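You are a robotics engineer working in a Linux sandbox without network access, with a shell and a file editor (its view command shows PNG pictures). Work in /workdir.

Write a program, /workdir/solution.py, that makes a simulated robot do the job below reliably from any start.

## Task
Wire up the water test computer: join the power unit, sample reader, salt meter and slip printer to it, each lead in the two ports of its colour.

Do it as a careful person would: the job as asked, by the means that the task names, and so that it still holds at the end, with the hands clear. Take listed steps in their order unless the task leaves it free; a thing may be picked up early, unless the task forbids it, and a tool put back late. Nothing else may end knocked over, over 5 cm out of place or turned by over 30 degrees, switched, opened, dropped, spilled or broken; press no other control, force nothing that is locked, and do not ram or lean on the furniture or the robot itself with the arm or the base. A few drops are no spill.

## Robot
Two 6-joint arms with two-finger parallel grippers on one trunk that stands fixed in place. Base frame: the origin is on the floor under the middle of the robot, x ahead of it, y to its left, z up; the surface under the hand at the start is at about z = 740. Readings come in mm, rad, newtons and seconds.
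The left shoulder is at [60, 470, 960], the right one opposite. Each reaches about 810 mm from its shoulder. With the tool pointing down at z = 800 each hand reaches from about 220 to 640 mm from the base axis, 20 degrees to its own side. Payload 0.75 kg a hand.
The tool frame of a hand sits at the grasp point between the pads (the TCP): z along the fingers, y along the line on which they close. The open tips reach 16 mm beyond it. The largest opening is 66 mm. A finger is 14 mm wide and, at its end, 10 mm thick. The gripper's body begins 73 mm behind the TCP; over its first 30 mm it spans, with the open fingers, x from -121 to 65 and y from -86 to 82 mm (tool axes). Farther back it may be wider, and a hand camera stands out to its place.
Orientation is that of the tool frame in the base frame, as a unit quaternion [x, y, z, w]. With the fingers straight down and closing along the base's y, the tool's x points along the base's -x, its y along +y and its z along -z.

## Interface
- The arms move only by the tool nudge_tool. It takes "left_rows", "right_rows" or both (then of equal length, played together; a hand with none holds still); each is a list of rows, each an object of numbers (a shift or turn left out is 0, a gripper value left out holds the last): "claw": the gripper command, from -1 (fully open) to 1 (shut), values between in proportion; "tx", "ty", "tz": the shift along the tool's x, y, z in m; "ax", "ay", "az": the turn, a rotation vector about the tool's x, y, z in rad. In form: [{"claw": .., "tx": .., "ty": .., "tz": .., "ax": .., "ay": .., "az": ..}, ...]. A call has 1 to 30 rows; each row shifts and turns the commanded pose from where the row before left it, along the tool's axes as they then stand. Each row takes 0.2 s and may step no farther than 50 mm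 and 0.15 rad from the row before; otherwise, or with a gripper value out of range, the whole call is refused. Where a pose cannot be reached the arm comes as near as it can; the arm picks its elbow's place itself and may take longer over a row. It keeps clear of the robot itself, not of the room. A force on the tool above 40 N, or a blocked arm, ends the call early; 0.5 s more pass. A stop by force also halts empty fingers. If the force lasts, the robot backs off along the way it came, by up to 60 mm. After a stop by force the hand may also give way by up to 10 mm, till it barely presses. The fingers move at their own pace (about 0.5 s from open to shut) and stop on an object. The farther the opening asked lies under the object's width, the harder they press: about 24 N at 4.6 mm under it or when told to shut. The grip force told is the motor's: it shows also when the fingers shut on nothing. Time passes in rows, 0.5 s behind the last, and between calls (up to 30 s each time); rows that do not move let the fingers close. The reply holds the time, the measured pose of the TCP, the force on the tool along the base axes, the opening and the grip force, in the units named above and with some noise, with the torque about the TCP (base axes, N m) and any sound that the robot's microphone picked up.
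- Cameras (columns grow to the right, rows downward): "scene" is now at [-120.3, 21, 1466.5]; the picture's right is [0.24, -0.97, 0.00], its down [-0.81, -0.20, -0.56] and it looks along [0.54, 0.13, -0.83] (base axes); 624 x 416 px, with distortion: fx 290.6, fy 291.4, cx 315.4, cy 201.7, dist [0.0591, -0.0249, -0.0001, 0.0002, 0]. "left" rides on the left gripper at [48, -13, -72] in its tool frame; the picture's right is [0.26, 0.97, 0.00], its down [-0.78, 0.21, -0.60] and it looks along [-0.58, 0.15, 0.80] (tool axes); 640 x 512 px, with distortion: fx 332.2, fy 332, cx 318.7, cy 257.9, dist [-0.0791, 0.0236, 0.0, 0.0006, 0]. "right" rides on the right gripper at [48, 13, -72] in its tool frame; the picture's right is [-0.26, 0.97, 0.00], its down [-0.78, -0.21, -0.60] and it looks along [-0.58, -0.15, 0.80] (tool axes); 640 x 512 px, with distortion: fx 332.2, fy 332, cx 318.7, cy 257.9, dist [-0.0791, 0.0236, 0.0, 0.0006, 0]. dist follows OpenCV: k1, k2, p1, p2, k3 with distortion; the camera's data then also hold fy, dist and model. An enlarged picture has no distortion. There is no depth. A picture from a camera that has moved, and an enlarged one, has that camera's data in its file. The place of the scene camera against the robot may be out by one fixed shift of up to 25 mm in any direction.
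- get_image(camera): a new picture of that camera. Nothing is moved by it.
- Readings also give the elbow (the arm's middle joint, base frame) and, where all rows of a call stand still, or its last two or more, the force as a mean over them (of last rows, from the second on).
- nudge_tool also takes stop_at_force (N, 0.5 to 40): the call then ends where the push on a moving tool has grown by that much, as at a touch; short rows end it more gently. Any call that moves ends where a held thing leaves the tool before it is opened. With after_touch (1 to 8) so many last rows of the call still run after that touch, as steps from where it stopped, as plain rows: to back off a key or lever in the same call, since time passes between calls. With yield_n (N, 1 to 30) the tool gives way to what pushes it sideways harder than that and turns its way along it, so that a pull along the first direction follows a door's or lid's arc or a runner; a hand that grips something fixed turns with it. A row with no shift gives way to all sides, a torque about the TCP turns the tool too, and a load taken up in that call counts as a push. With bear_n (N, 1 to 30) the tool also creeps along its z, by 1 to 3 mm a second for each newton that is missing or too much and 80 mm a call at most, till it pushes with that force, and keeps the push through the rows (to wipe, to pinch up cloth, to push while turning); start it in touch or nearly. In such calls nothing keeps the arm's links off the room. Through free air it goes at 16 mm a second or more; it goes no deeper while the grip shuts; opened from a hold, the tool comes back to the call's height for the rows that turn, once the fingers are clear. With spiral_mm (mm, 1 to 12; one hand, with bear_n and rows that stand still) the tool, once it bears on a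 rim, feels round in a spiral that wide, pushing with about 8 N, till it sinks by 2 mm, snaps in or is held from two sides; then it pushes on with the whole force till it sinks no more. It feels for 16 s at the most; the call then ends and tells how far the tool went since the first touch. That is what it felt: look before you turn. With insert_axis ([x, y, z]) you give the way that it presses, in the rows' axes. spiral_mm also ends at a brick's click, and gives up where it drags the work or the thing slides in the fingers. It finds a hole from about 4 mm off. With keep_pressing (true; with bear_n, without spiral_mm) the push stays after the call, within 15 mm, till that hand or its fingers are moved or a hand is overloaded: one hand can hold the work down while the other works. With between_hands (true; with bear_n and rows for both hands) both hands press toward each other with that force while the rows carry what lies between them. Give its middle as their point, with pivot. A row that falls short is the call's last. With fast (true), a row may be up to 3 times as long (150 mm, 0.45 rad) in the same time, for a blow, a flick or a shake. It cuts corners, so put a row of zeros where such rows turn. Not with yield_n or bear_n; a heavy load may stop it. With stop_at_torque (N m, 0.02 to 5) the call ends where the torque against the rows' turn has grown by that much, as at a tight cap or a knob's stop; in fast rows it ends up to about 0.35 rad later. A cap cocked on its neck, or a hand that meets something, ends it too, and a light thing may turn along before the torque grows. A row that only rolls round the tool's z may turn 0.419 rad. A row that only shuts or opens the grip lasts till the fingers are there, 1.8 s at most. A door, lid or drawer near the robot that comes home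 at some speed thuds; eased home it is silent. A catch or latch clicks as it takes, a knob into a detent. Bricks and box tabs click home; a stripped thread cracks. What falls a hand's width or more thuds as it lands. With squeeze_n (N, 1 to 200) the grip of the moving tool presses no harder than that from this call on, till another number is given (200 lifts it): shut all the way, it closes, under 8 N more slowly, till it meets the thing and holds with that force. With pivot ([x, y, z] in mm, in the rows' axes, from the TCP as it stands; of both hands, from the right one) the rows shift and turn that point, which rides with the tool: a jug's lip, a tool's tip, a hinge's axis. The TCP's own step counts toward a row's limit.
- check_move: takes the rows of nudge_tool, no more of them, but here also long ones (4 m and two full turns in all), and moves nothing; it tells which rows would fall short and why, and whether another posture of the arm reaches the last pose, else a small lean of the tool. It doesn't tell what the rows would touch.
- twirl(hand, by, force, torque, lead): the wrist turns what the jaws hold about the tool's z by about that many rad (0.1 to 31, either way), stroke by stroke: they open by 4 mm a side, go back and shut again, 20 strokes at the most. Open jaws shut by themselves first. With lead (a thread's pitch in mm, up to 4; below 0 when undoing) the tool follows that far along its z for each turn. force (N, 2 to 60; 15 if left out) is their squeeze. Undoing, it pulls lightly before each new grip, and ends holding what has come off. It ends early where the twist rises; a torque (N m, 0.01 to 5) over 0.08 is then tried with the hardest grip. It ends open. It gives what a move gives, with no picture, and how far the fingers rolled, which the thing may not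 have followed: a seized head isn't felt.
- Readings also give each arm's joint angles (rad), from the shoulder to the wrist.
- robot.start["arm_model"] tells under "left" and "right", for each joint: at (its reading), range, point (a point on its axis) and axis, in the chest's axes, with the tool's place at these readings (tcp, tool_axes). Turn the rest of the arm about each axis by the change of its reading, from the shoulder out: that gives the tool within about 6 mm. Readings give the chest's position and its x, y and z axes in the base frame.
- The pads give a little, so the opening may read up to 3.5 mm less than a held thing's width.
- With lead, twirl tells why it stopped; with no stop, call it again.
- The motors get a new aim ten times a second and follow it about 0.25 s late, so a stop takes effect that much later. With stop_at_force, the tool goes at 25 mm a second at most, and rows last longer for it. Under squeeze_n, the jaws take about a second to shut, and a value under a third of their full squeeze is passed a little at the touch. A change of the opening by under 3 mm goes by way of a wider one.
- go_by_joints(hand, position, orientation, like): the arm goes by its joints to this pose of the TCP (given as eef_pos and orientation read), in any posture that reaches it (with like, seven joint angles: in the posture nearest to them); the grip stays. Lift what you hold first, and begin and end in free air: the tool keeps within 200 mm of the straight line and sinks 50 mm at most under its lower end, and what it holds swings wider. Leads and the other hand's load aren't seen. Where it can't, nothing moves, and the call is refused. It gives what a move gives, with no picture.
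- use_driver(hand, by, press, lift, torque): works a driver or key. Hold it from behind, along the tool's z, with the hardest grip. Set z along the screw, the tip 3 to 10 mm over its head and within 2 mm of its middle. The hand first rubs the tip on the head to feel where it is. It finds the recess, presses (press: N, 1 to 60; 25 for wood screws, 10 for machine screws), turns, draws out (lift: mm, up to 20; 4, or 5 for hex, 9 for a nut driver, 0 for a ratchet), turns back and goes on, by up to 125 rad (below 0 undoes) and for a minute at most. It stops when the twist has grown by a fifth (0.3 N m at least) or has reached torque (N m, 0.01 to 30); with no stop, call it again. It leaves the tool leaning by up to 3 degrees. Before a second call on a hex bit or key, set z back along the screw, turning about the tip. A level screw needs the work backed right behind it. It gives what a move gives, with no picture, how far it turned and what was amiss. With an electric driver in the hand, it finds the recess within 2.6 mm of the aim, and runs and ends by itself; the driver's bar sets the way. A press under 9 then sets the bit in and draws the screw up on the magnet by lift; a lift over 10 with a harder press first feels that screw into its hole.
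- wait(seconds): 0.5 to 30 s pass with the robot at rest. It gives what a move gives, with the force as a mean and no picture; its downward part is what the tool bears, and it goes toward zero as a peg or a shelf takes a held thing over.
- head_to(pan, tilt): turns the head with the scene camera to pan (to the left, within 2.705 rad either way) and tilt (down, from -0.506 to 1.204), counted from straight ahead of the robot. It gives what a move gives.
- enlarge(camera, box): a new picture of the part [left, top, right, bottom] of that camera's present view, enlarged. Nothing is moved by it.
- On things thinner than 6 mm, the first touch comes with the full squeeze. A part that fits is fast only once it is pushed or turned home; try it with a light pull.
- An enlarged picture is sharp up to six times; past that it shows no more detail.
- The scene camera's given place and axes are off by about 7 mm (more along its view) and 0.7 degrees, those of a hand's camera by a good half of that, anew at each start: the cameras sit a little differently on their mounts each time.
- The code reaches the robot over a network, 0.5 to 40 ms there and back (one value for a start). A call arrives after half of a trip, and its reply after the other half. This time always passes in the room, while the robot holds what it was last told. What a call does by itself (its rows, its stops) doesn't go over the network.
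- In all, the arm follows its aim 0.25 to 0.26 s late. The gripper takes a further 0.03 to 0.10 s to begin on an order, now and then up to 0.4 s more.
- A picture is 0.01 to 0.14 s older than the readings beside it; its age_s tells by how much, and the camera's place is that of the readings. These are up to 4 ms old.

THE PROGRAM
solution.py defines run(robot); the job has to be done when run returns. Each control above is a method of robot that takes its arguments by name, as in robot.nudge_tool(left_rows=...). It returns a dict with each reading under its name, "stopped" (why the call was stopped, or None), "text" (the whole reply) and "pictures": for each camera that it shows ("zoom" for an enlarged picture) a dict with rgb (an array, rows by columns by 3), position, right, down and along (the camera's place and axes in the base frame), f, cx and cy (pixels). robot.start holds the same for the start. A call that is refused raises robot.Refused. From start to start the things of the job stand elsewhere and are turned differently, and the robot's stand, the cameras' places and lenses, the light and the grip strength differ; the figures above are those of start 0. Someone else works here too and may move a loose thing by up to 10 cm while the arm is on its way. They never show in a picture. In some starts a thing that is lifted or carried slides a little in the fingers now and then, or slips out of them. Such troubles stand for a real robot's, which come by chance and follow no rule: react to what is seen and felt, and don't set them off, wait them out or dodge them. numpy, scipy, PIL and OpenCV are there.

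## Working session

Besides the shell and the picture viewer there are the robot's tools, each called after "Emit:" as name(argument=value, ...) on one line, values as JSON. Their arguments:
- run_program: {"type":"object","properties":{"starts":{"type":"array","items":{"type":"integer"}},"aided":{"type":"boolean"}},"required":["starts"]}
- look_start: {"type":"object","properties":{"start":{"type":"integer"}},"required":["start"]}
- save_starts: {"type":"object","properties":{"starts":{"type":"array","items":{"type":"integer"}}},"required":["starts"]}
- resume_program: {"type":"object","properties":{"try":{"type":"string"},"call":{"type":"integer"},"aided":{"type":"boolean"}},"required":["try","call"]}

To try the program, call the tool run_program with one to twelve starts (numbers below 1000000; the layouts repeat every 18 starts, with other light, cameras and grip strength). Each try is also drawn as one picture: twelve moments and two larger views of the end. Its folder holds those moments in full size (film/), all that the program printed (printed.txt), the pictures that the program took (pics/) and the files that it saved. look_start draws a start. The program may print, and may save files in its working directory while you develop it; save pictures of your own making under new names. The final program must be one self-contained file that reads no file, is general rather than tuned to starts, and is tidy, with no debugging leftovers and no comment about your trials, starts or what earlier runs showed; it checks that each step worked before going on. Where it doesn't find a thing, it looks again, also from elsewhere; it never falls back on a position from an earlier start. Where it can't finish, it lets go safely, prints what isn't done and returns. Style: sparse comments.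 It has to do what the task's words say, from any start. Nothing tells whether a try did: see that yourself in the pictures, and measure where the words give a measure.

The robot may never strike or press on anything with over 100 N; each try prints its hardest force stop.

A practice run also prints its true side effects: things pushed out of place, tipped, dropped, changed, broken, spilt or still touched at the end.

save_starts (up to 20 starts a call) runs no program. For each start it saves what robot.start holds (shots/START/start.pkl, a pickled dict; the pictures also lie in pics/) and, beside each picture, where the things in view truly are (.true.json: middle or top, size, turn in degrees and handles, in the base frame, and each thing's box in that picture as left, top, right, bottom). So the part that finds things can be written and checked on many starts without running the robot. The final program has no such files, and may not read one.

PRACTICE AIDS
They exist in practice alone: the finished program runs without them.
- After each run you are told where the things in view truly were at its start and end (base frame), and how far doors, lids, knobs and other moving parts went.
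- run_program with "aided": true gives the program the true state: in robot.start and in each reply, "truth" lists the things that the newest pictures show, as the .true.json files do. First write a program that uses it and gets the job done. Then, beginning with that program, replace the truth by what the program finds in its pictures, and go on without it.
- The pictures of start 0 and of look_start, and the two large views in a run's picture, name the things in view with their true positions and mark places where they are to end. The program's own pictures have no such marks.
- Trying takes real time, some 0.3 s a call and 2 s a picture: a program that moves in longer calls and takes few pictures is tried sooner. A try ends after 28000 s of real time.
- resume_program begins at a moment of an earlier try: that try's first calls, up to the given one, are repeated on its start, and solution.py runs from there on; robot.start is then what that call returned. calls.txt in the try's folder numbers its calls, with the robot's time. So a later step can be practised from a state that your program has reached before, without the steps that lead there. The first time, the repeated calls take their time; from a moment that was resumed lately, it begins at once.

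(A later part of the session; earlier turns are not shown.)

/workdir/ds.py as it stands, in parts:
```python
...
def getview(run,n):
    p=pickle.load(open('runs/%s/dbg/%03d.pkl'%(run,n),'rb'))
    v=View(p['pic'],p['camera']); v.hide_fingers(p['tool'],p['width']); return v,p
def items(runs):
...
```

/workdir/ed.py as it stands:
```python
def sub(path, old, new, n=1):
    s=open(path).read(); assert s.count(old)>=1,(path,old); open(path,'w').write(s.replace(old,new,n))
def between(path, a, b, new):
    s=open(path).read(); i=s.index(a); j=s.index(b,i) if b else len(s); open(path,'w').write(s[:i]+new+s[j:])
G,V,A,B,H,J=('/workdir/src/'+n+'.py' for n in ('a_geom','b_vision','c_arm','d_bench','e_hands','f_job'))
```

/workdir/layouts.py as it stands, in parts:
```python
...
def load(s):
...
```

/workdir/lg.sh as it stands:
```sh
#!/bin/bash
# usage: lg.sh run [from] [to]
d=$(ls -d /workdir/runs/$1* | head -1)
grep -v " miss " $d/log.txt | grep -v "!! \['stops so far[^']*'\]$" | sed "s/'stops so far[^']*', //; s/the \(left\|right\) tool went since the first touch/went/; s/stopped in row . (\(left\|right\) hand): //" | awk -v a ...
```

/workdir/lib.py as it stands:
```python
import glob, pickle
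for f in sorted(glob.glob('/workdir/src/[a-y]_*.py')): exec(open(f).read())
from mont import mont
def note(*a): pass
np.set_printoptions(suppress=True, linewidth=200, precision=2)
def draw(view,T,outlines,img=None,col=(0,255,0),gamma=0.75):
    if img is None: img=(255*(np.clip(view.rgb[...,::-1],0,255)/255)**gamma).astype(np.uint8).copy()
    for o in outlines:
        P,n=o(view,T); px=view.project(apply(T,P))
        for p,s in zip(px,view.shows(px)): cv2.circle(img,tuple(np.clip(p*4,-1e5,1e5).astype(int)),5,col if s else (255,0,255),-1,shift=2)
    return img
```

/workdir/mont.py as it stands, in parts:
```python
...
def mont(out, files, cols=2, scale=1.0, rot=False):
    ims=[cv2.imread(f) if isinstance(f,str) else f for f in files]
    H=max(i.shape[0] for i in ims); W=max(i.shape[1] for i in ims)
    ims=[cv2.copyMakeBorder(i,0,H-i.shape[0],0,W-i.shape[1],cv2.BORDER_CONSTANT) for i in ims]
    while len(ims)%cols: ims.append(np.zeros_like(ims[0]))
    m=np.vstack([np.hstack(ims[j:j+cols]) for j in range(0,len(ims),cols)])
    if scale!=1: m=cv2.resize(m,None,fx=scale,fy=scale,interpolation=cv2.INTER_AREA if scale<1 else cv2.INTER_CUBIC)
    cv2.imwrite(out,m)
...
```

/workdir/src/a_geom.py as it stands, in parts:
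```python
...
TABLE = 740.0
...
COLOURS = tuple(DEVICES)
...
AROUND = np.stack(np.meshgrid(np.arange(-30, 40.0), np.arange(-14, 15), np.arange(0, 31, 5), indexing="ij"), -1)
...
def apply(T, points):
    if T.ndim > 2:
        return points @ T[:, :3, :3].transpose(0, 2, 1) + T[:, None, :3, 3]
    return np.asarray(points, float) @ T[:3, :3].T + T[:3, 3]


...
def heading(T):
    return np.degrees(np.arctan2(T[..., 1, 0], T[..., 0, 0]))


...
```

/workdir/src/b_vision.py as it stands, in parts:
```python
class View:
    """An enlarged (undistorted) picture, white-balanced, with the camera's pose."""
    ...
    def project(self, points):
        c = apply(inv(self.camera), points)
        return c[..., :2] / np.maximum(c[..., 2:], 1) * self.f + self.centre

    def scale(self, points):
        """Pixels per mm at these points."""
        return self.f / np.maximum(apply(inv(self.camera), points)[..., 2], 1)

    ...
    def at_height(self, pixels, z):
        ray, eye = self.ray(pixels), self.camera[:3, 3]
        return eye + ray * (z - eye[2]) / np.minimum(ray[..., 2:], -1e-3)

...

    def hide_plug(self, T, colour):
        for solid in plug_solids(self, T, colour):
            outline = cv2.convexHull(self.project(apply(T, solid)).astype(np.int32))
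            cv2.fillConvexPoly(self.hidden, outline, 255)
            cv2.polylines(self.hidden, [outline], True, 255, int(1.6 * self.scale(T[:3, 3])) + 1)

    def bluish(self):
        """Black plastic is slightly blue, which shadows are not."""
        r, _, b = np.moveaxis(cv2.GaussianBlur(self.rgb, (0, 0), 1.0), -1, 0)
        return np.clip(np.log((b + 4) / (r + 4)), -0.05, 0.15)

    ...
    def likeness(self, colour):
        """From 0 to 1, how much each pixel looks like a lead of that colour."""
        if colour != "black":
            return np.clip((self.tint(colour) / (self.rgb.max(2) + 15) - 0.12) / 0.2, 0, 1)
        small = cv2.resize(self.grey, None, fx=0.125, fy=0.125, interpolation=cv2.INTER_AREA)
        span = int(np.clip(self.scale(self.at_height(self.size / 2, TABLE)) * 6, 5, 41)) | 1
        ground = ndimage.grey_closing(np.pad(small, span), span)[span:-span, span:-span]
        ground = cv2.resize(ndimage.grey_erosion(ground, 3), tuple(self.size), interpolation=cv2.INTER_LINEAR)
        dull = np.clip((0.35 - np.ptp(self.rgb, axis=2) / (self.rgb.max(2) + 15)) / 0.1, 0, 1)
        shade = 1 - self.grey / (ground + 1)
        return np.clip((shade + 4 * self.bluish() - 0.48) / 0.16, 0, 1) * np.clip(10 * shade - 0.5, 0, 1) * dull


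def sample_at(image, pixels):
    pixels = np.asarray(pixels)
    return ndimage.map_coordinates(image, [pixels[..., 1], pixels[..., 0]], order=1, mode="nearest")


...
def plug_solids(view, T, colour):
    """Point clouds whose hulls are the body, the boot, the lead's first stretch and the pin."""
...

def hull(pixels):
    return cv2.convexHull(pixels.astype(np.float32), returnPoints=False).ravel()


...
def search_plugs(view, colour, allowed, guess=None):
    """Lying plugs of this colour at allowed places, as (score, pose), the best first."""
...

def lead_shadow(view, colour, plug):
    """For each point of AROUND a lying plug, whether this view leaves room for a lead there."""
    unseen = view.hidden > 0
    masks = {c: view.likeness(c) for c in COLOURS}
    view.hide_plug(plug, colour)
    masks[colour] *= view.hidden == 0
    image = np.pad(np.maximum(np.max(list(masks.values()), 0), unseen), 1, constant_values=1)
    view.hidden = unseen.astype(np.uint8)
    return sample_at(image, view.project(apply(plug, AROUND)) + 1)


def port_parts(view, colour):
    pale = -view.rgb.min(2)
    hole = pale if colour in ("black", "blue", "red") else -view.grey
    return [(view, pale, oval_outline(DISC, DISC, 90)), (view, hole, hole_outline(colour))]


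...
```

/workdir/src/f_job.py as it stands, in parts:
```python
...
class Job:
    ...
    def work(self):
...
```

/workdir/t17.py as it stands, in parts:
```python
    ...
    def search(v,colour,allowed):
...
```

View /workdir/v/m.png

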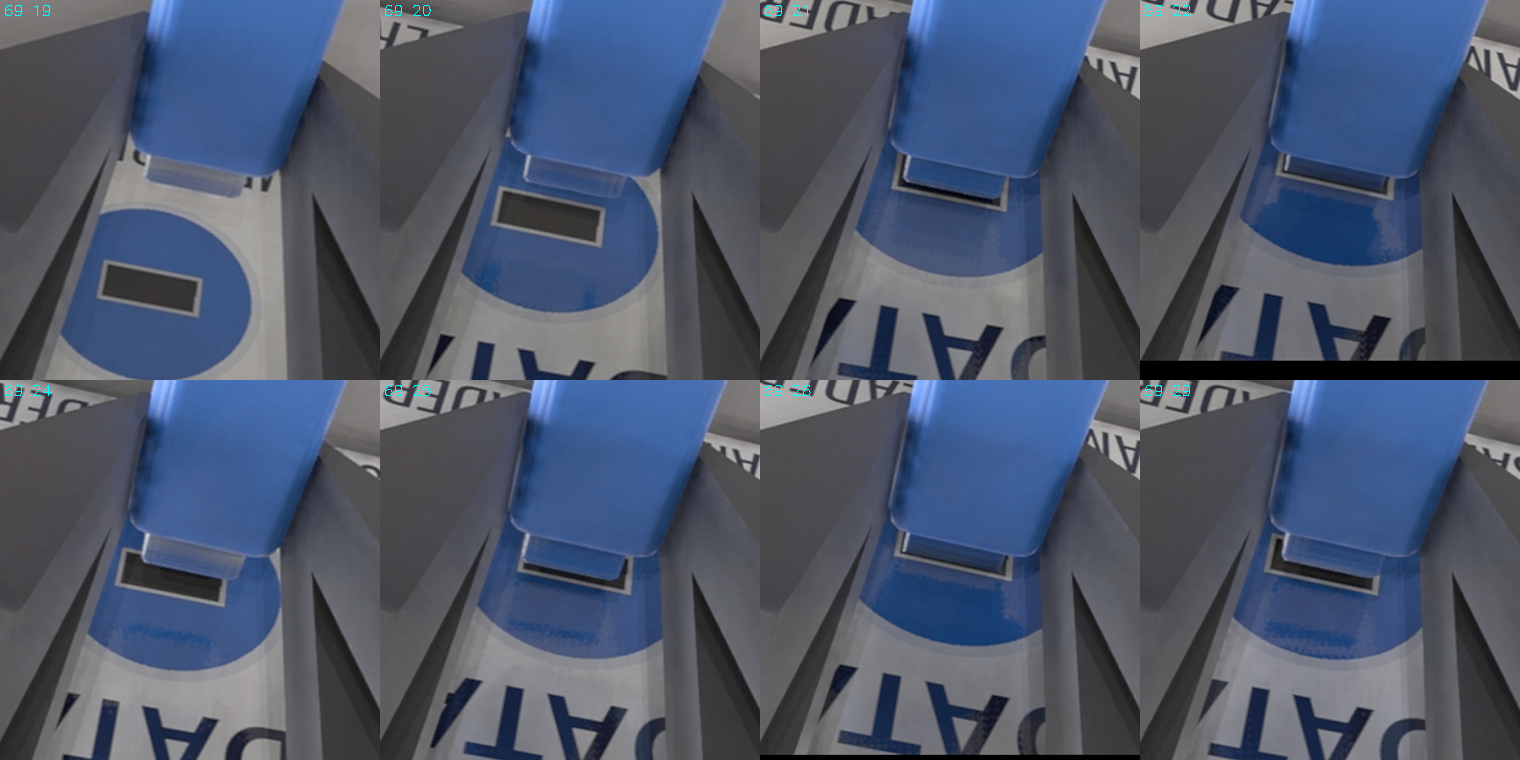

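```bash
cd /workdir && cat > st2.py <<'E'
import re,sys,glob,numpy as np
V=lambda s:[np.array(x.split(),float) for x in re.findall(r'\[([-0-9. ]+)\]',s)]
want=sys.argv[1].split(',')
for run in sys.argv[2:]:
    o=None
    def flush(t):
        global o
        if o and col in want: print(name,ang,o,t)
        o=''
    for l in open(f'{run}/log.txt'):
        w=l.split()
        if not l.startswith('#'): continue
        t=w[2]
        if t=='plan': col=w[4]; name='%s %s %s %s%2d'%(run[-2:],w[4][:3],w[8][:4],re.search('(left|right) tilt',l)[1][0],float(re.search(r'tilt (\S+)',l)[1])); o=''; done=False; ne=0
        if t=='port': a=V(l)[0][3:]
        if t=='near' and float(l.split(']')[1].split()[0])>.55: a=a+V(l)[0][3:]
        if t=='enter': ne+=1
        if t=='near' and ne: tp=V(l)[1]; o='e%d (%.1f %.1f %.1f)'%(ne,*tp[:3]); ne=0; ang='[%4.1f %4.1f %4.1f]'%tuple(a)
        if t=='seat' and not done:
            p,f=V(l); 
            if len(o)<85: o+=' %.1f/%.0f'%(p[0],-f[0])
            if 'True' in l: flush('OK'); done=True
        if t=='BACK': flush('--')
E
python3 st2.py blue runs/021_* runs/018_*
```

```text
59 blu samp l14 [-3.6 -0.7  6.5] e3 (5.4 -0.1 -0.4) 7.1/22 9.4/25 OK
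59 blu comp l20 [-4.6  1.8 -0.7] e7 (5.0 -0.4 6.2) --
59 blu comp l20 [-4.3  1.4 -0.5] e5 (3.9 -0.3 -0.7) 5.0/-16 --
59 blu comp l20 [-4.7  2.0 -1.0] e9 (5.6 0.1 -1.1) 6.5/-19 6.7/-18 6.7/-9 8.3/-9 --
59 blu comp l38 [-4.7  0.2 -1.2] e5 (4.3 -0.0 -0.3) 5.8/25 6.7/24 9.4/23 OK
63 blu samp l14 [ 1.9 -0.1  0.2] e4 (5.2 -0.1 -0.7) 6.6/29 6.5/29 7.9/23 9.1/31 11.1/29 12.6/30 14.1/-2 --
63 blu samp l14 [ 1.6  0.6  0.3] e3 (6.0 0.0 -1.0) 6.4/33 8.3/26 8.7/31 10.1/29 11.2/34 13.7/33 16.0/34 --
63 blu samp l14 [ 1.7  0.3  1.4] e3 (5.9 -0.2 -0.8) 6.4/28 6.7/22 6.9/32 7.6/12 5.1/-7 7.9/4 7.7/0 5.3/-5 --
63 blu samp l14 [ 1.6  0.2 -0.1] e3 (5.8 0.1 -0.5) 9.1/24 OK
63 blu comp l26 [ 1.4 -1.4  2.0] e3 (5.1 -0.3 -0.4) 6.7/26 6.8/9 7.0/9 7.4/16 8.7/4 --
63 blu comp l26 [ 1.4 -1.1  1.9] e3 (5.2 -0.4 -1.0) 6.6/3 6.7/23 6.8/13 7.5/16 9.7/11 OK
69 blu samp l14 [-1.1 -1.1 -0.5] e9 (5.0 -0.1 -1.8) 6.2/24 6.2/32 5.8/-1 6.9/10 6.9/29 5.9/38 7.7/5 7.6/-1 6.5/-6 --
69 blu samp l14 [-1.1 -0.7  0.8] e10 (4.4 0.2 -1.5) 4.6/28 4.7/28 4.7/32 5.5/11 3.1/26 5.4/3 5.2/-1 3.7/-6 --
69 blu samp l14 [-1.1 -0.7  2.1] e10 (3.7 -0.4 -0.9) --
69 blu samp l14 [-0.4 -1.6  0.6] e10 (4.6 0.2 -1.1) 5.1/15 5.1/21 5.2/29 5.8/10 3.8/-2 5.3/-1 5.7/37 4.8/-5 --
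69 blu samp l14 [-0.6 -0.7  0.7] e10 (5.3 0.5 -2.7) 5.0/14 5.0/23 5.1/30 6.0/8 3.6/-1 5.7/2 5.7/-4 3.2/-7 --
69 blu samp l14 [-0.7 -0.5  0.3] e10 (2.7 -0.3 -2.5) --
69 blu samp l14 [-1.3 -0.8  0.1] e4 (6.0 -0.0 -1.0) 7.9/25 8.0/28 8.1/30 8.2/31 9.0/10 7.0/-5 9.1/5 OK
69 blu comp l14 [-2.4 -1.2  1.4] e6 (5.6 -0.3 -0.5) 6.0/18 7.7/25 10.0/25 OK
73 blu samp l14 [ 1.3  1.1 -2.1] e4 (5.3 0.0 -0.8) 7.1/26 7.4/29 7.5/28 7.8/27 13.9/16 14.7/32 --
73 blu samp l14 [ 1.4  1.2 -1.8] e3 (4.7 -0.0 -0.8) 6.2/24 6.5/19 7.0/27 7.3/36 8.6/16 8.0/3 6.0/2 8.5/4 8.2/3 5.8/-2 --
73 blu samp l14 [ 1.4  1.8 -1.4] e3 (5.0 -0.0 -0.8) 6.1/30 6.2/34 5.7/3 7.3/11 7.3/32 5.7/-1 7.3/17 6.8/4 4.7/-1 --
73 blu samp l14 [ 1.3  1.2 -0.3] e3 (5.4 -0.1 -0.5) 7.8/20 9.5/21 OK
73 blu comp l14 [ 1.1 -0.3 -3.2] e6 (6.5 0.3 -1.6) 7.0/-5 8.9/24 11.1/26 OK
75 blu samp l20 [ 1.7  2.5 -0.4] e5 (6.0 -0.3 -0.4) 6.9/23 8.9/23 OK
75 blu comp r20 [-2.1 -0.4  4.8] e5 (5.5 0.0 -1.1) 6.0/21 6.6/23 7.1/19 10.7/4 OK
79 blu samp l26 [ 2.2 -0.5  0.0] e7 (5.4 -0.2 -0.9) 5.9/22 7.4/21 9.0/22 OK
79 blu comp l38 [ 1.8 -2.0 -2.8] e5 (5.0 -0.1 -0.5) 5.7/16 6.1/1 6.6/10 10.2/8 OK
37 blu samp l14 [ 1.2  1.0 -2.3] e2 (5.4 0.0 -0.5) 9.3/18 OK
37 blu comp l14 [ 0.7 -0.7 -3.4] e3 (4.9 -0.6 -1.0) 6.6/22 6.7/24 7.1/24 7.5/27 7.5/-1 7.3/20 7.1/6 7.1/5 --
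37 blu comp l20 [ 1.0  0.4 -1.1] e4 (5.4 -0.3 -0.9) 6.2/22 6.7/19 8.3/20 10.9/25 OK
39 blu samp l20 [ 1.4  1.4 -0.4] e3 (5.4 -0.2 -0.2) 7.0/22 9.4/21 OK
39 blu comp r32 [-3.0  0.4  5.5] e2 (6.0 0.5 -0.8) 7.6/18 9.0/22 9.8/22 12.4/23 OK
43 blu samp l20 [ 2.0 -0.5 -0.0] e9 (5.5 -0.2 -0.3) 5.9/22 8.7/18 OK
43 blu comp l38 [ 1.9 -1.8 -2.6] e10 (3.7 -0.2 -0.5) --
43 blu comp l38 [ 1.8 -1.1 -3.0] e10 (4.7 -0.5 -0.1) 6.0/8 6.4/14 6.5/16 6.8/20 6.9/-0 8.5/20 10.0/21 OK
48 blu samp l20 [ 1.0 -0.1 -0.1] e4 (5.5 -0.3 -0.5) 8.0/22 10.4/24 OK
48 blu comp r26 [-0.4  0.7  2.0] e2 (5.8 0.3 -1.6) 8.2/6 8.7/25 10.9/22 OK
```

```bash
cd /workdir && for r in 63 73 69 59; do echo == $r; W=140 ./lg.sh 021_start$r | awk '/ plan /{on=($0 ~ /blue port of the sample/); h=0} on&&/ plan | plug2? | grip |Trouble|TOW|DRAW/{print} on&&/ held /&&h<2{print;h++}' | cut -d' ' -f2- | sed 's/clutter.*//; s/the blue port of the sample reader//'; done
```

```text
== 63
p16 plan  <434 510 747 y23> left tilt 14.00 cost 0.13 spot None 
p17 plug blue 0.96 0.97 [4.6 2.5 -0.4 0.7 0.6 -4.2]
p18 plug2 [0.0 0.0 0.0 1.0 0.9 -0.0] 0.99 
p18 grip -23.00 0 16.90
p18 TOW
p19 plug blue 0.98 0.98 [2.5 2.4 0.5 0.8 1.1 -3.4]
p20 plug2 [0.0 0.0 0.0 0.9 1.1 -0.0] 0.99 
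p20 grip -23.00 0 16.40
p20 TOW
p21 plug blue 0.96 0.97 [1.9 2.7 0.6 0.8 1.9 0.2]
p22 plug2 [0.0 0.0 0.0 0.9 1.8 -0.0] 0.99 
p22 grip -23.00 0 16.50
p22 TOW
p23 plug blue 0.95 0.93 [13.9 0.1 0.5 0.6 0.6 12.0]
p24 plug2 [0.0 0.0 0.0 0.5 0.6 -0.0] 0.97 
p24 grip -23.00 0 17.00
p24 TOW
p25 plug blue 0.97 0.96 [-0.8 2.8 4.0 1.2 -4.4 1.8]
p26 plug2 [0.0 0.0 0.0 1.0 -6.7 0.1] 0.96 
p26 grip 5.00 0 17.20
p27 held [1.5 0.1 -0.4 0.7 -8.2 -0.1] 0.96 79
the blue plug sits badly in the fingers.
p28 plan  <450 344 747 y-27> left tilt 14.00 cost 0.21 spot None 
p30 plug blue 0.97 0.98 [-2.7 7.0 -0.8 0.8 0.6 -1.8]
p31 plug2 [0.0 0.0 0.0 0.9 1.5 -0.0] 0.99 
p31 grip 5.00 0 16.80
p32 held [0.3 -0.1 0.2 -0.0 0.2 -0.0] 0.97 71
p34 held [-0.0 -0.0 0.0 -0.0 0.2 0.0] 0.96 71 0.06
the plug did not snap into .
p45 plan  <450 341 747 y-27> left tilt 14.00 cost 0.19 spot None 
p47 plug blue 0.96 0.97 [-1.9 5.7 -1.7 0.7 0.6 -2.1]
p48 plug2 [0.0 0.0 0.0 1.1 1.7 -0.0] 0.99 
p48 grip -1.00 0 16.90
p49 held [0.9 0.1 0.1 0.3 -0.4 0.5] 0.98 61
p51 held [-0.0 -0.0 0.0 0.3 0.1 0.0] 0.98 60 0.04
== 73
p44 plan  <390 490 747 y21> left tilt 14.00 cost 0.18 spot None 
p45 plug blue 0.95 0.94 [-3.9 -2.1 -1.3 0.8 2.5 -1.9]
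p46 plug2 [0.0 0.0 0.0 0.8 1.6 -0.0] 0.98 
p46 grip 5.00 0 17.10
p46 TOW
p47 plug blue 0.92 0.94 [-3.0 2.8 -0.5 -0.0 3.5 20.5]
p48 plug2 [0.0 0.0 0.0 0.2 1.9 -0.0] 0.97 
p48 grip 5.00 0 16.90
p49 held [0.3 -0.1 -0.2 -0.0 -0.3 -0.0] 0.97 74
p51 held [-0.1 -0.0 0.1 -0.1 0.1 0.0] 0.97 72 0.06
the plug did not snap into .
p66 plan  <354 328 747 y-18> left tilt 14.00 cost 1.17 spot None 
p68 plug blue 0.86 0.93 [-0.1 3.1 0.8 0.2 0.3 -0.9]
p69 plug2 [0.0 0.0 0.0 0.6 2.2 -0.0] 0.98 
p69 grip 5.00 0 16.70
p69 TOW
p70 plug blue 0.95 0.95 [0.7 3.0 1.1 1.4 0.8 -13.3]
p71 plug2 [0.0 0.0 0.0 0.9 1.8 -0.0] 0.98 
p71 grip -3.00 0 17.10
p71 DRAW BACK
p72 held [0.6 -0.1 0.4 0.3 0.9 -0.4] 0.98 62
p74 held [-0.0 -0.0 0.0 0.0 0.2 0.0] 0.98 61 0.09
no arm reaches the black plug.
no arm reaches the black plug.
no arm reaches the black plug.
== 69
p14 plan  <366 479 747 y0> left tilt 14.00 cost 1.85 spot None 
p15 plug blue 0.95 0.96 [1.7 7.2 -2.8 -1.2 1.0 4.7]
p16 plug2 [0.0 0.0 0.0 -0.8 -0.2 -0.0] 0.99 
p16 grip 5.00 0 17.00
p17 held [-1.3 -0.2 0.1 0.1 -1.7 1.0] 0.98 77
p19 held [-0.0 0.1 0.0 0.3 -0.0 0.2] 0.97 78 0.13
the plug did not snap into .
p30 plan  <398 322 747 y-36> left tilt 14.00 cost 0.17 spot None 
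p32 plug blue 0.92 0.94 [-0.4 -1.7 -2.1 0.0 2.9 3.8]
p33 plug2 [0.0 0.0 0.0 -0.4 0.4 0.0] 0.98 
p33 grip 1.00 0 17.00
p33 DRAW BACK
p34 held [0.2 -0.0 -0.2 0.2 -1.3 0.8] 0.98 67
p36 held [0.7 -0.0 -1.7 0.1 -7.3 0.8] 0.97 76 1.47
the plug did not snap into .
p47 plan  <407 317 747 y-36> left tilt 14.00 cost 0.43 spot None 
p49 plug blue 0.93 0.95 [0.2 -0.8 -1.8 0.4 2.2 2.0]
p50 plug2 [0.0 0.0 0.0 -0.4 0.3 0.0] 0.98 
p50 grip 1.00 0 16.70
p50 DRAW BACK
p51 held [-0.9 -0.0 -0.7 0.1 -1.3 0.5] 0.97 70
p53 held [-0.0 0.0 0.0 0.0 0.1 0.0] 0.99 68 0.06
== 59
p18 plan  <388 444 747 y3> left tilt 14.00 cost 1.94 spot None 
p19 plug blue 0.98 0.97 [8.2 -4.1 4.1 -3.3 2.3 8.4]
p20 plug2 [0.0 0.0 0.0 -4.1 -0.5 -0.0] 0.97 
p20 grip -7.00 0 16.90
p21 held [-0.8 0.1 0.7 0.4 -3.0 0.7] 0.99 57
p23 held [0.1 0.0 -0.1 0.2 -0.4 -0.0] 0.98 59 0.08
```

```bash
cd /workdir && cat > pc.py <<'E'
# pc.py run n:colour ... : picture and lead mask
from ds import *
import sys
ims=[]
for a in sys.argv[1:]:
    if '_' in a: run=a; continue
    v,p=getview(run,int(a)); im=(255*(np.clip(v.rgb[...,::-1],0,255)/255)**.75).astype(np.uint8)
    m=np.zeros_like(im)
    for c,bgr in dict(black=(255,255,255),blue=(255,80,0),red=(0,0,255),yellow=(0,220,220)).items(): m=np.maximum(m,(v.likeness(c)[...,None]*bgr).astype(np.uint8))
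    m[v.hidden>0]=(0,70,0)
    cv2.putText(im,run[-2:]+' '+a,(3,25),0,.9,(255,255,0),2); ims.append(cv2.resize(np.vstack([im,m]),None,fx=.4,fy=.4,interpolation=cv2.INTER_AREA))
mont('v/m.png',ims,6,1)
E
python3 pc.py 021_start69 15 16 021_start63 17 18 23 24 021_start73 45 46 021_start69 3 4 64 65
```

```text
(no output)
```

View /workdir/v/m.png

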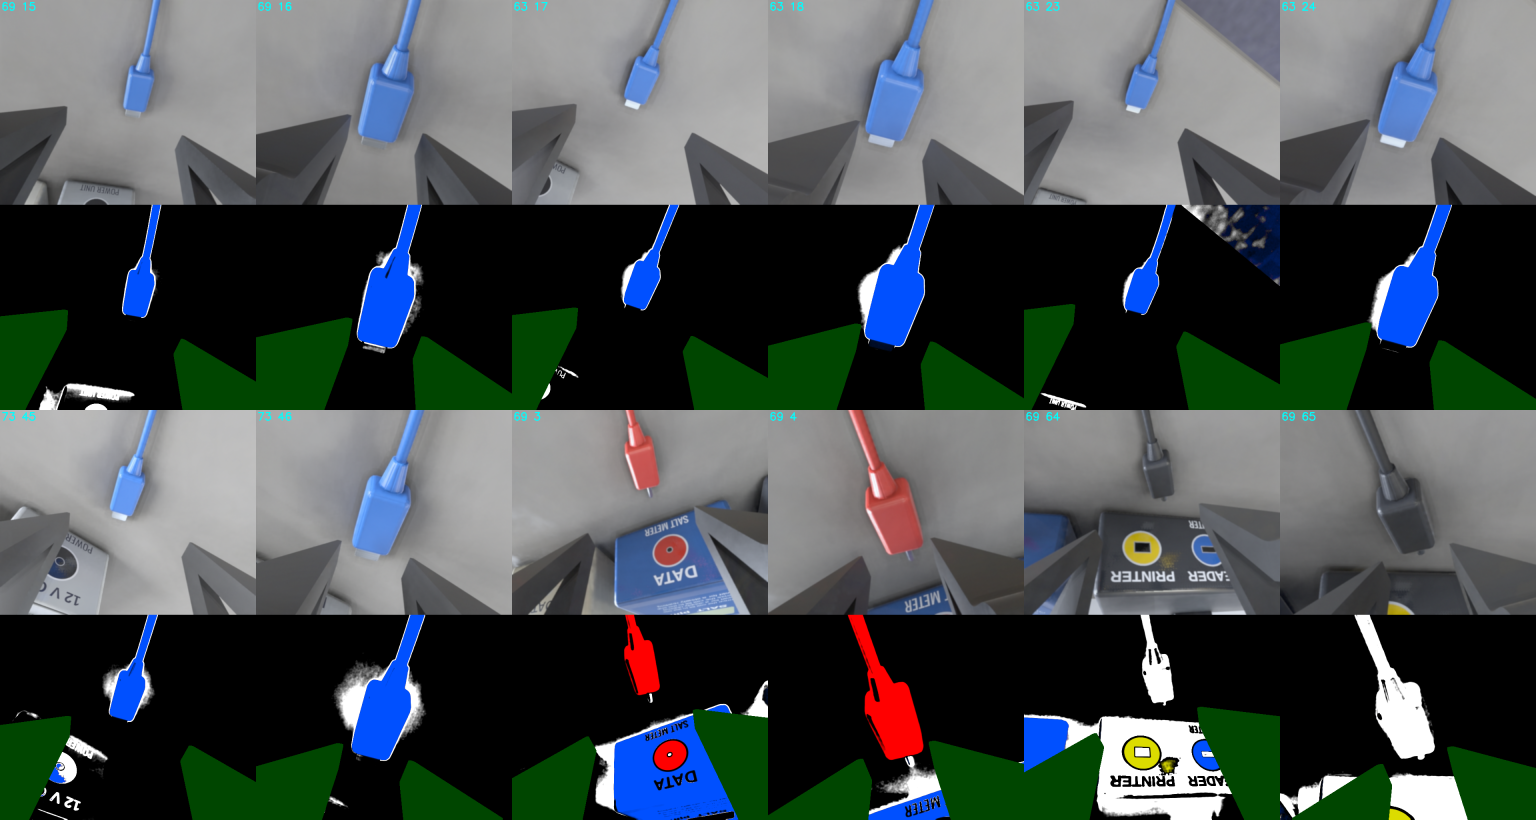

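```bash
cd /workdir && ls runs/021_start73/dbg/s0[0-5]* | tr '\n' ' '; cat > pd.py <<'E'
from ds import *
import sys
ims=[]
for a in sys.argv[1:]:
    if '_' in a: run=a; continue
    if a[0]=='s': v=View(pickle.load(open(f'runs/{run}/dbg/{a}.pkl','rb')))
    else: v,p=getview(run,int(a))
    im=(255*(np.clip(v.rgb[...,::-1],0,255)/255)**.75).astype(np.uint8)
    m=np.zeros_like(im)
    for c,bgr in dict(black=(255,255,255),blue=(255,80,0),red=(0,0,255),yellow=(0,220,220)).items(): m=np.maximum(m,(v.likeness(c)[...,None]*bgr).astype(np.uint8))
    m[v.hidden>0]=(0,70,0)
    cv2.putText(im,run[-2:]+' '+a,(3,25),0,.9,(255,255,0),2); ims.append(cv2.resize(np.vstack([im,m]),None,fx=.7,fy=.7,interpolation=cv2.INTER_AREA))
mont('v/m.png',ims,3,1)
E
python3 pd.py 021_start73 s032 4 6
```

```text
runs/021_start73/dbg/s027.pkl runs/021_start73/dbg/s028.pkl runs/021_start73/dbg/s029.pkl runs/021_start73/dbg/s036.pkl runs/021_start73/dbg/s037.pkl runs/021_start73/dbg/s038.pkl Traceback (most recent call last):
  File "/workdir/pd.py", line 6, in <module>
    if a[0]=='s': v=View(pickle.load(open(f'runs/{run}/dbg/{a}.pkl','rb')))
                                     ~~~~^^^^^^^^^^^^^^^^^^^^^^^^^^^^^^^^
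FileNotFoundError: [Errno 2] No such file or directory: 'runs/021_start73/dbg/s032.pkl'
```

```bash
cd /workdir && python3 pd.py 021_start73 s037 3 5
```

```text
(no output)
```

View /workdir/v/m.png

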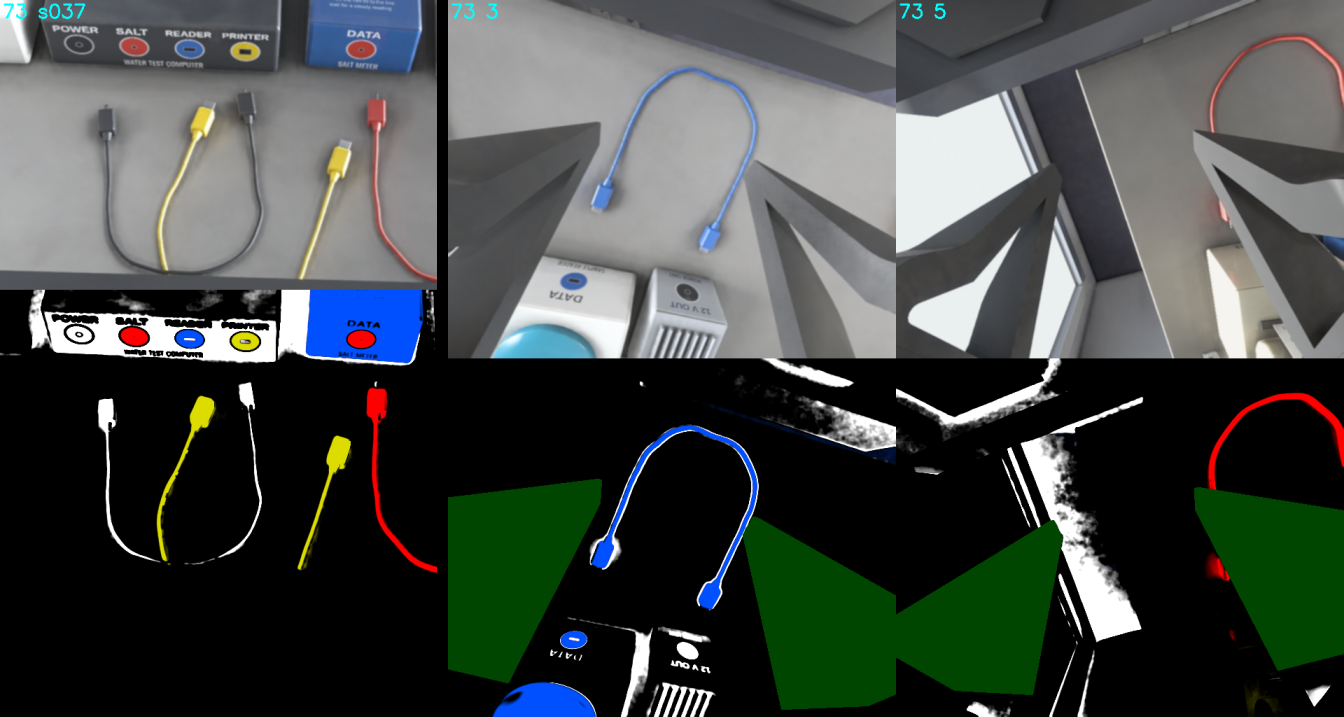

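```bash
cd /workdir && cat bs.py; python3 - <<'E'
from ds import *
v=View(pickle.load(open('runs/021_start73/dbg/s037.pkl','rb')))
r,g,b=np.moveaxis(v.rgb,-1,0); L=np.log((b+4)/(r+4))
for y,x0 in ((150,325),(178,125)):
    print(v.grey[y,x0:x0+60:3].astype(int)); print((100*L[y,x0:x0+60:3]).astype(int))
im=np.clip(128+700*L,0,255).astype(np.uint8)
cv2.imwrite('v/m.png',im)
E
```

```text
# benchmark of the scene plug search on first surveys
from ds import *
from layouts import load
import os
def surveys():
    out=[]
    for run in sorted(os.listdir('runs')):
        if run<'011' or run.startswith('019') or not os.path.exists(f'runs/{run}/log.txt'): continue
        L=open(f'runs/{run}/log.txt').read().split('\n')
        pl=[l for l in L if ' ports (' in l]; lo=[l for l in L if ' loose ' in l]
        if not pl or not lo: continue
        ports=np.array([list(map(float,m)) for m in re.findall(r'<(\S+) (\S+) (\S+) y',pl[0])])
        n=int(lo[0].split()[0][1:]); fs=[f for f in sorted(glob.glob(f'runs/{run}/dbg/s*.pkl'),key=lambda f:int(f.split('/s')[-1][:-4])) if int(f.split('/s')[-1][:-4])<=n][-3:]
        if len(fs)<3: continue
        s=int(run.split('start')[1]); P,plugs,_=load(s%18)
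        b=Bench(None,[]); b.ports=[Port('x',pose(p)) for p in ports]
        true=np.array([T[:3,3] for T in P['black']+P['red']+P['blue']+P['yellow']])
        C=P['red'][1][:3,3]; off=ports[np.argmin(np.linalg.norm(ports-C,axis=1))]-C
        out.append((run,b,[View(pickle.load(open(f,'rb'))) for f in fs],{c:[pose(off*[1,1,0])@T for T in v] for c,v in plugs.items()}))
    return out
def report(S,search,colour='black'):
    lo=[];hi=[]
    for run,b,views,plugs in S:
        found=distinct([f for v in views for f in search(v,colour,b.on_table)],28)
        t=[max([s for s,T in found if distance(T,P)<25 and abs(wrap(heading(T)-heading(P)))<25],default=0) for P in plugs[colour]]
        f=max([(s,T) for s,T in found if all(distance(T,P)>25 for P in plugs[colour])],key=lambda f:f[0],default=(0,np.eye(4)))
        lo.append(min(t)); hi.append(f[0])
        print(run[-5:],'%.2f %.2f | %.2f'%(*t,f[0]),f[1][:2,3].round() if f[0]>0.6 else '',end='   ')
    print('\n',np.sort(lo)[:6],np.sort(hi)[-6:])
if __name__=='__main__':
    S=surveys(); report(S,search_plugs)
[ 66  60  56  51  47  58  49  49  47  47  47  47  77 102  73  76  82  88  90  90]
[-4 -7 -6 -3 -4  0  5  9  9  8  8 10 10  5  0  0  0  0  0  0]
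[103  90  84  79  74  74  60  57  55  54  54  54  86 106  79  84  93  98 105 107]
[ 0  0  0  0  0  2  9 11 12 12 11 12 10  8  2  0  0  0  0  0]
```

View /workdir/v/m.png

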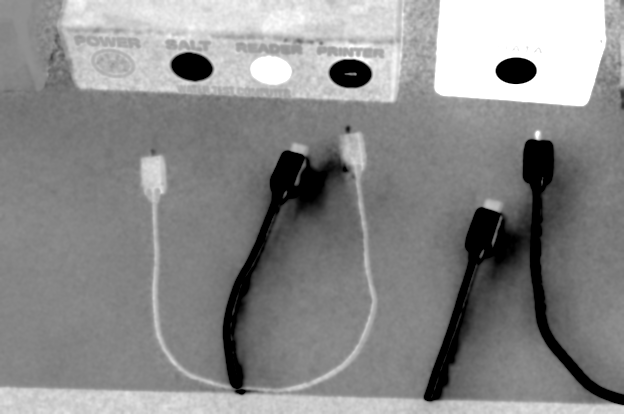

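```bash
cd /workdir && python3 bs.py | tail -1; python3 - <<'E'
from ed import *
between(V,'        small = cv2.resize(self.grey','def sample_at','''        scale = np.clip(self.scale(self.at_height(self.size / 2, TABLE)), 0.9, 6.8)
        span = int(6 * scale) | 1
        closed = lambda small: ndimage.grey_erosion(ndimage.grey_closing(np.pad(small, span), span)[span:-span, span:-span], 3)
        shade = 1 - self.grey / (coarsely(closed, self.grey) + 1)
        bluish = self.bluish()
        bluish += np.minimum(coarsely(closed, -bluish), 0)
        # Blue things tinge the table round them.
        tinged = coarsely(lambda small: ndimage.gaussian_filter(small, scale), self.likeness("blue"))
        bluish = np.minimum(bluish, np.maximum(0.15 - 4 * tinged, 0.04))
        dull = np.clip((0.35 - np.ptp(self.rgb, axis=2) / (self.rgb.max(2) + 15)) / 0.1, 0, 1)
        return np.clip((np.maximum(shade, 0.22) + 4 * bluish - 0.46) / 0.16, 0, 1) * dull


def coarsely(work, image):
    """Does this work on the image at an eighth of its size."""
    small = cv2.resize(image, None, fx=0.125, fy=0.125, interpolation=cv2.INTER_AREA)
    return cv2.resize(work(small), image.shape[::-1], interpolation=cv2.INTER_LINEAR)


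''')
between(V,'def lead_shadow','def port_parts','''def lead_shadow(view, colour, plug):
    """For each point of AROUND a lying plug, whether this view leaves room for a lead there."""
    whole, pin = (silhouette(view, plug, colour, parts) for parts in (slice(None), slice(3, None)))
    masks = [view.likeness(c) * ~(whole if c == colour else pin & (c == "black")) for c in COLOURS]
    image = np.pad(np.max([*masks, view.hidden > 0], 0), 1, constant_values=1)
    return sample_at(image, view.project(apply(plug, AROUND)) + 1)


''')
between(V,'    def hide_plug','    def bluish','''    def hide_plug(self, T, colour):
        self.hidden[silhouette(self, T, colour)] = 255

''')
sub(V,'''def hull(pixels):''','''def silhouette(view, T, colour, parts=slice(None)):
    mask = np.zeros_like(view.hidden)
    for solid in plug_solids(view, T, colour)[parts]:
        outline = cv2.convexHull(view.project(apply(T, solid)).astype(np.int32))
        cv2.fillConvexPoly(mask, outline, 1)
        cv2.polylines(mask, [outline], True, 1, int(1.6 * view.scale(T[:3, 3])) + 1)
    return mask > 0


def hull(pixels):''')
E
python3 bs.py; python3 pc.py 021_start69 15 16 021_start63 17 18 23 24 021_start73 45 46 021_start69 3 4 64 65
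```

```text
 [0.   0.75 0.77 0.78 0.79 0.82] [0.65 0.65 0.65 0.65 0.68 0.7 ]
tart0 0.89 0.94 | 0.61 [496. 628.]   tart7 0.96 0.96 | 0.00    tart9 0.93 0.96 | 0.66 [ 439. -454.]   tart9 0.92 0.97 | 0.66 [ 436. -453.]   tart9 0.92 0.96 | 0.65 [ 436. -453.]   tart2 0.94 0.96 | 0.62 [ 456. -550.]   art33 0.92 0.96 | 0.65 [ 405. -423.]   art37 0.88 0.94 | 0.53    art39 0.86 0.95 | 0.57    art43 0.96 0.95 | 0.47    art48 0.95 0.94 | 0.46    art36 0.94 0.95 | 0.00    art45 0.92 0.95 | 0.61 [495. 646.]   art49 0.92 0.94 | 0.58    art50 0.95 0.97 | 0.66 [ 239. -456.]   art51 0.79 0.94 | 0.62 [ 386. -454.]   art55 0.87 0.96 | 0.65 [ 249. -439.]   art56 0.86 0.87 | 0.50    art57 0.92 0.96 | 0.58    art61 0.91 0.93 | 0.60 [ 318. -536.]   art59 0.93 0.90 | 0.48    art63 0.94 0.94 | 0.59    art69 0.83 0.95 | 0.62 [ 259. -439.]   art73 0.00 0.84 | 0.66 [ 235. -444.]   art75 0.93 0.94 | 0.00    art79 0.84 0.92 | 0.00    
 [0.   0.79 0.83 0.84 0.86 0.86] [0.65 0.65 0.66 0.66 0.66 0.66]
```

View /workdir/v/m.png

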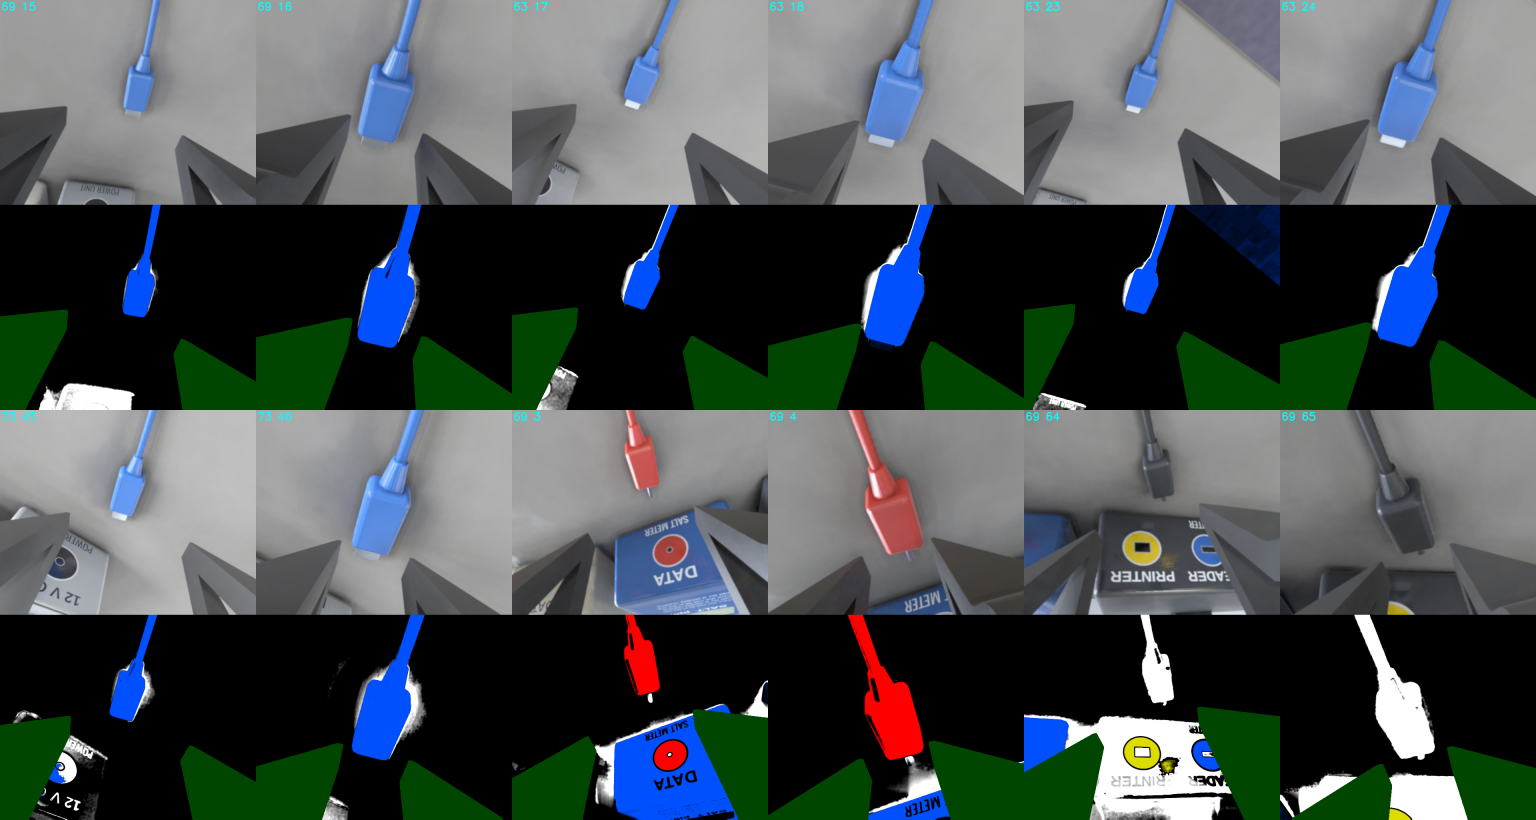

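```bash
cd /workdir && sed -i 's/np.maximum(0.15 - 4 \* tinged, 0.04)/np.maximum(0.15 - 2 * tinged, 0.01)/' src/b_vision.py && python3 - <<'E'
from ds import *
v=View(pickle.load(open('runs/021_start73/dbg/s037.pkl','rb')))
for s,T in search_plugs(v,'black',lambda p:250<p[0]<450): print(s,T[:3,3],heading(T))
m=v.likeness('black')
im=(255*(np.clip(v.rgb[...,::-1],0,255)/255)**.75).astype(np.uint8)
mont('v/m.png',[im[90:260,260:430],cv2.cvtColor((m*255).astype(np.uint8),8)[90:260,260:430]],2,3)
E
```

```text
0.8396226763725281 [385.72 155.6  747.5 ] 9.0
0.5272195935249329 [408.56   0.57 747.5 ] 180.0
```

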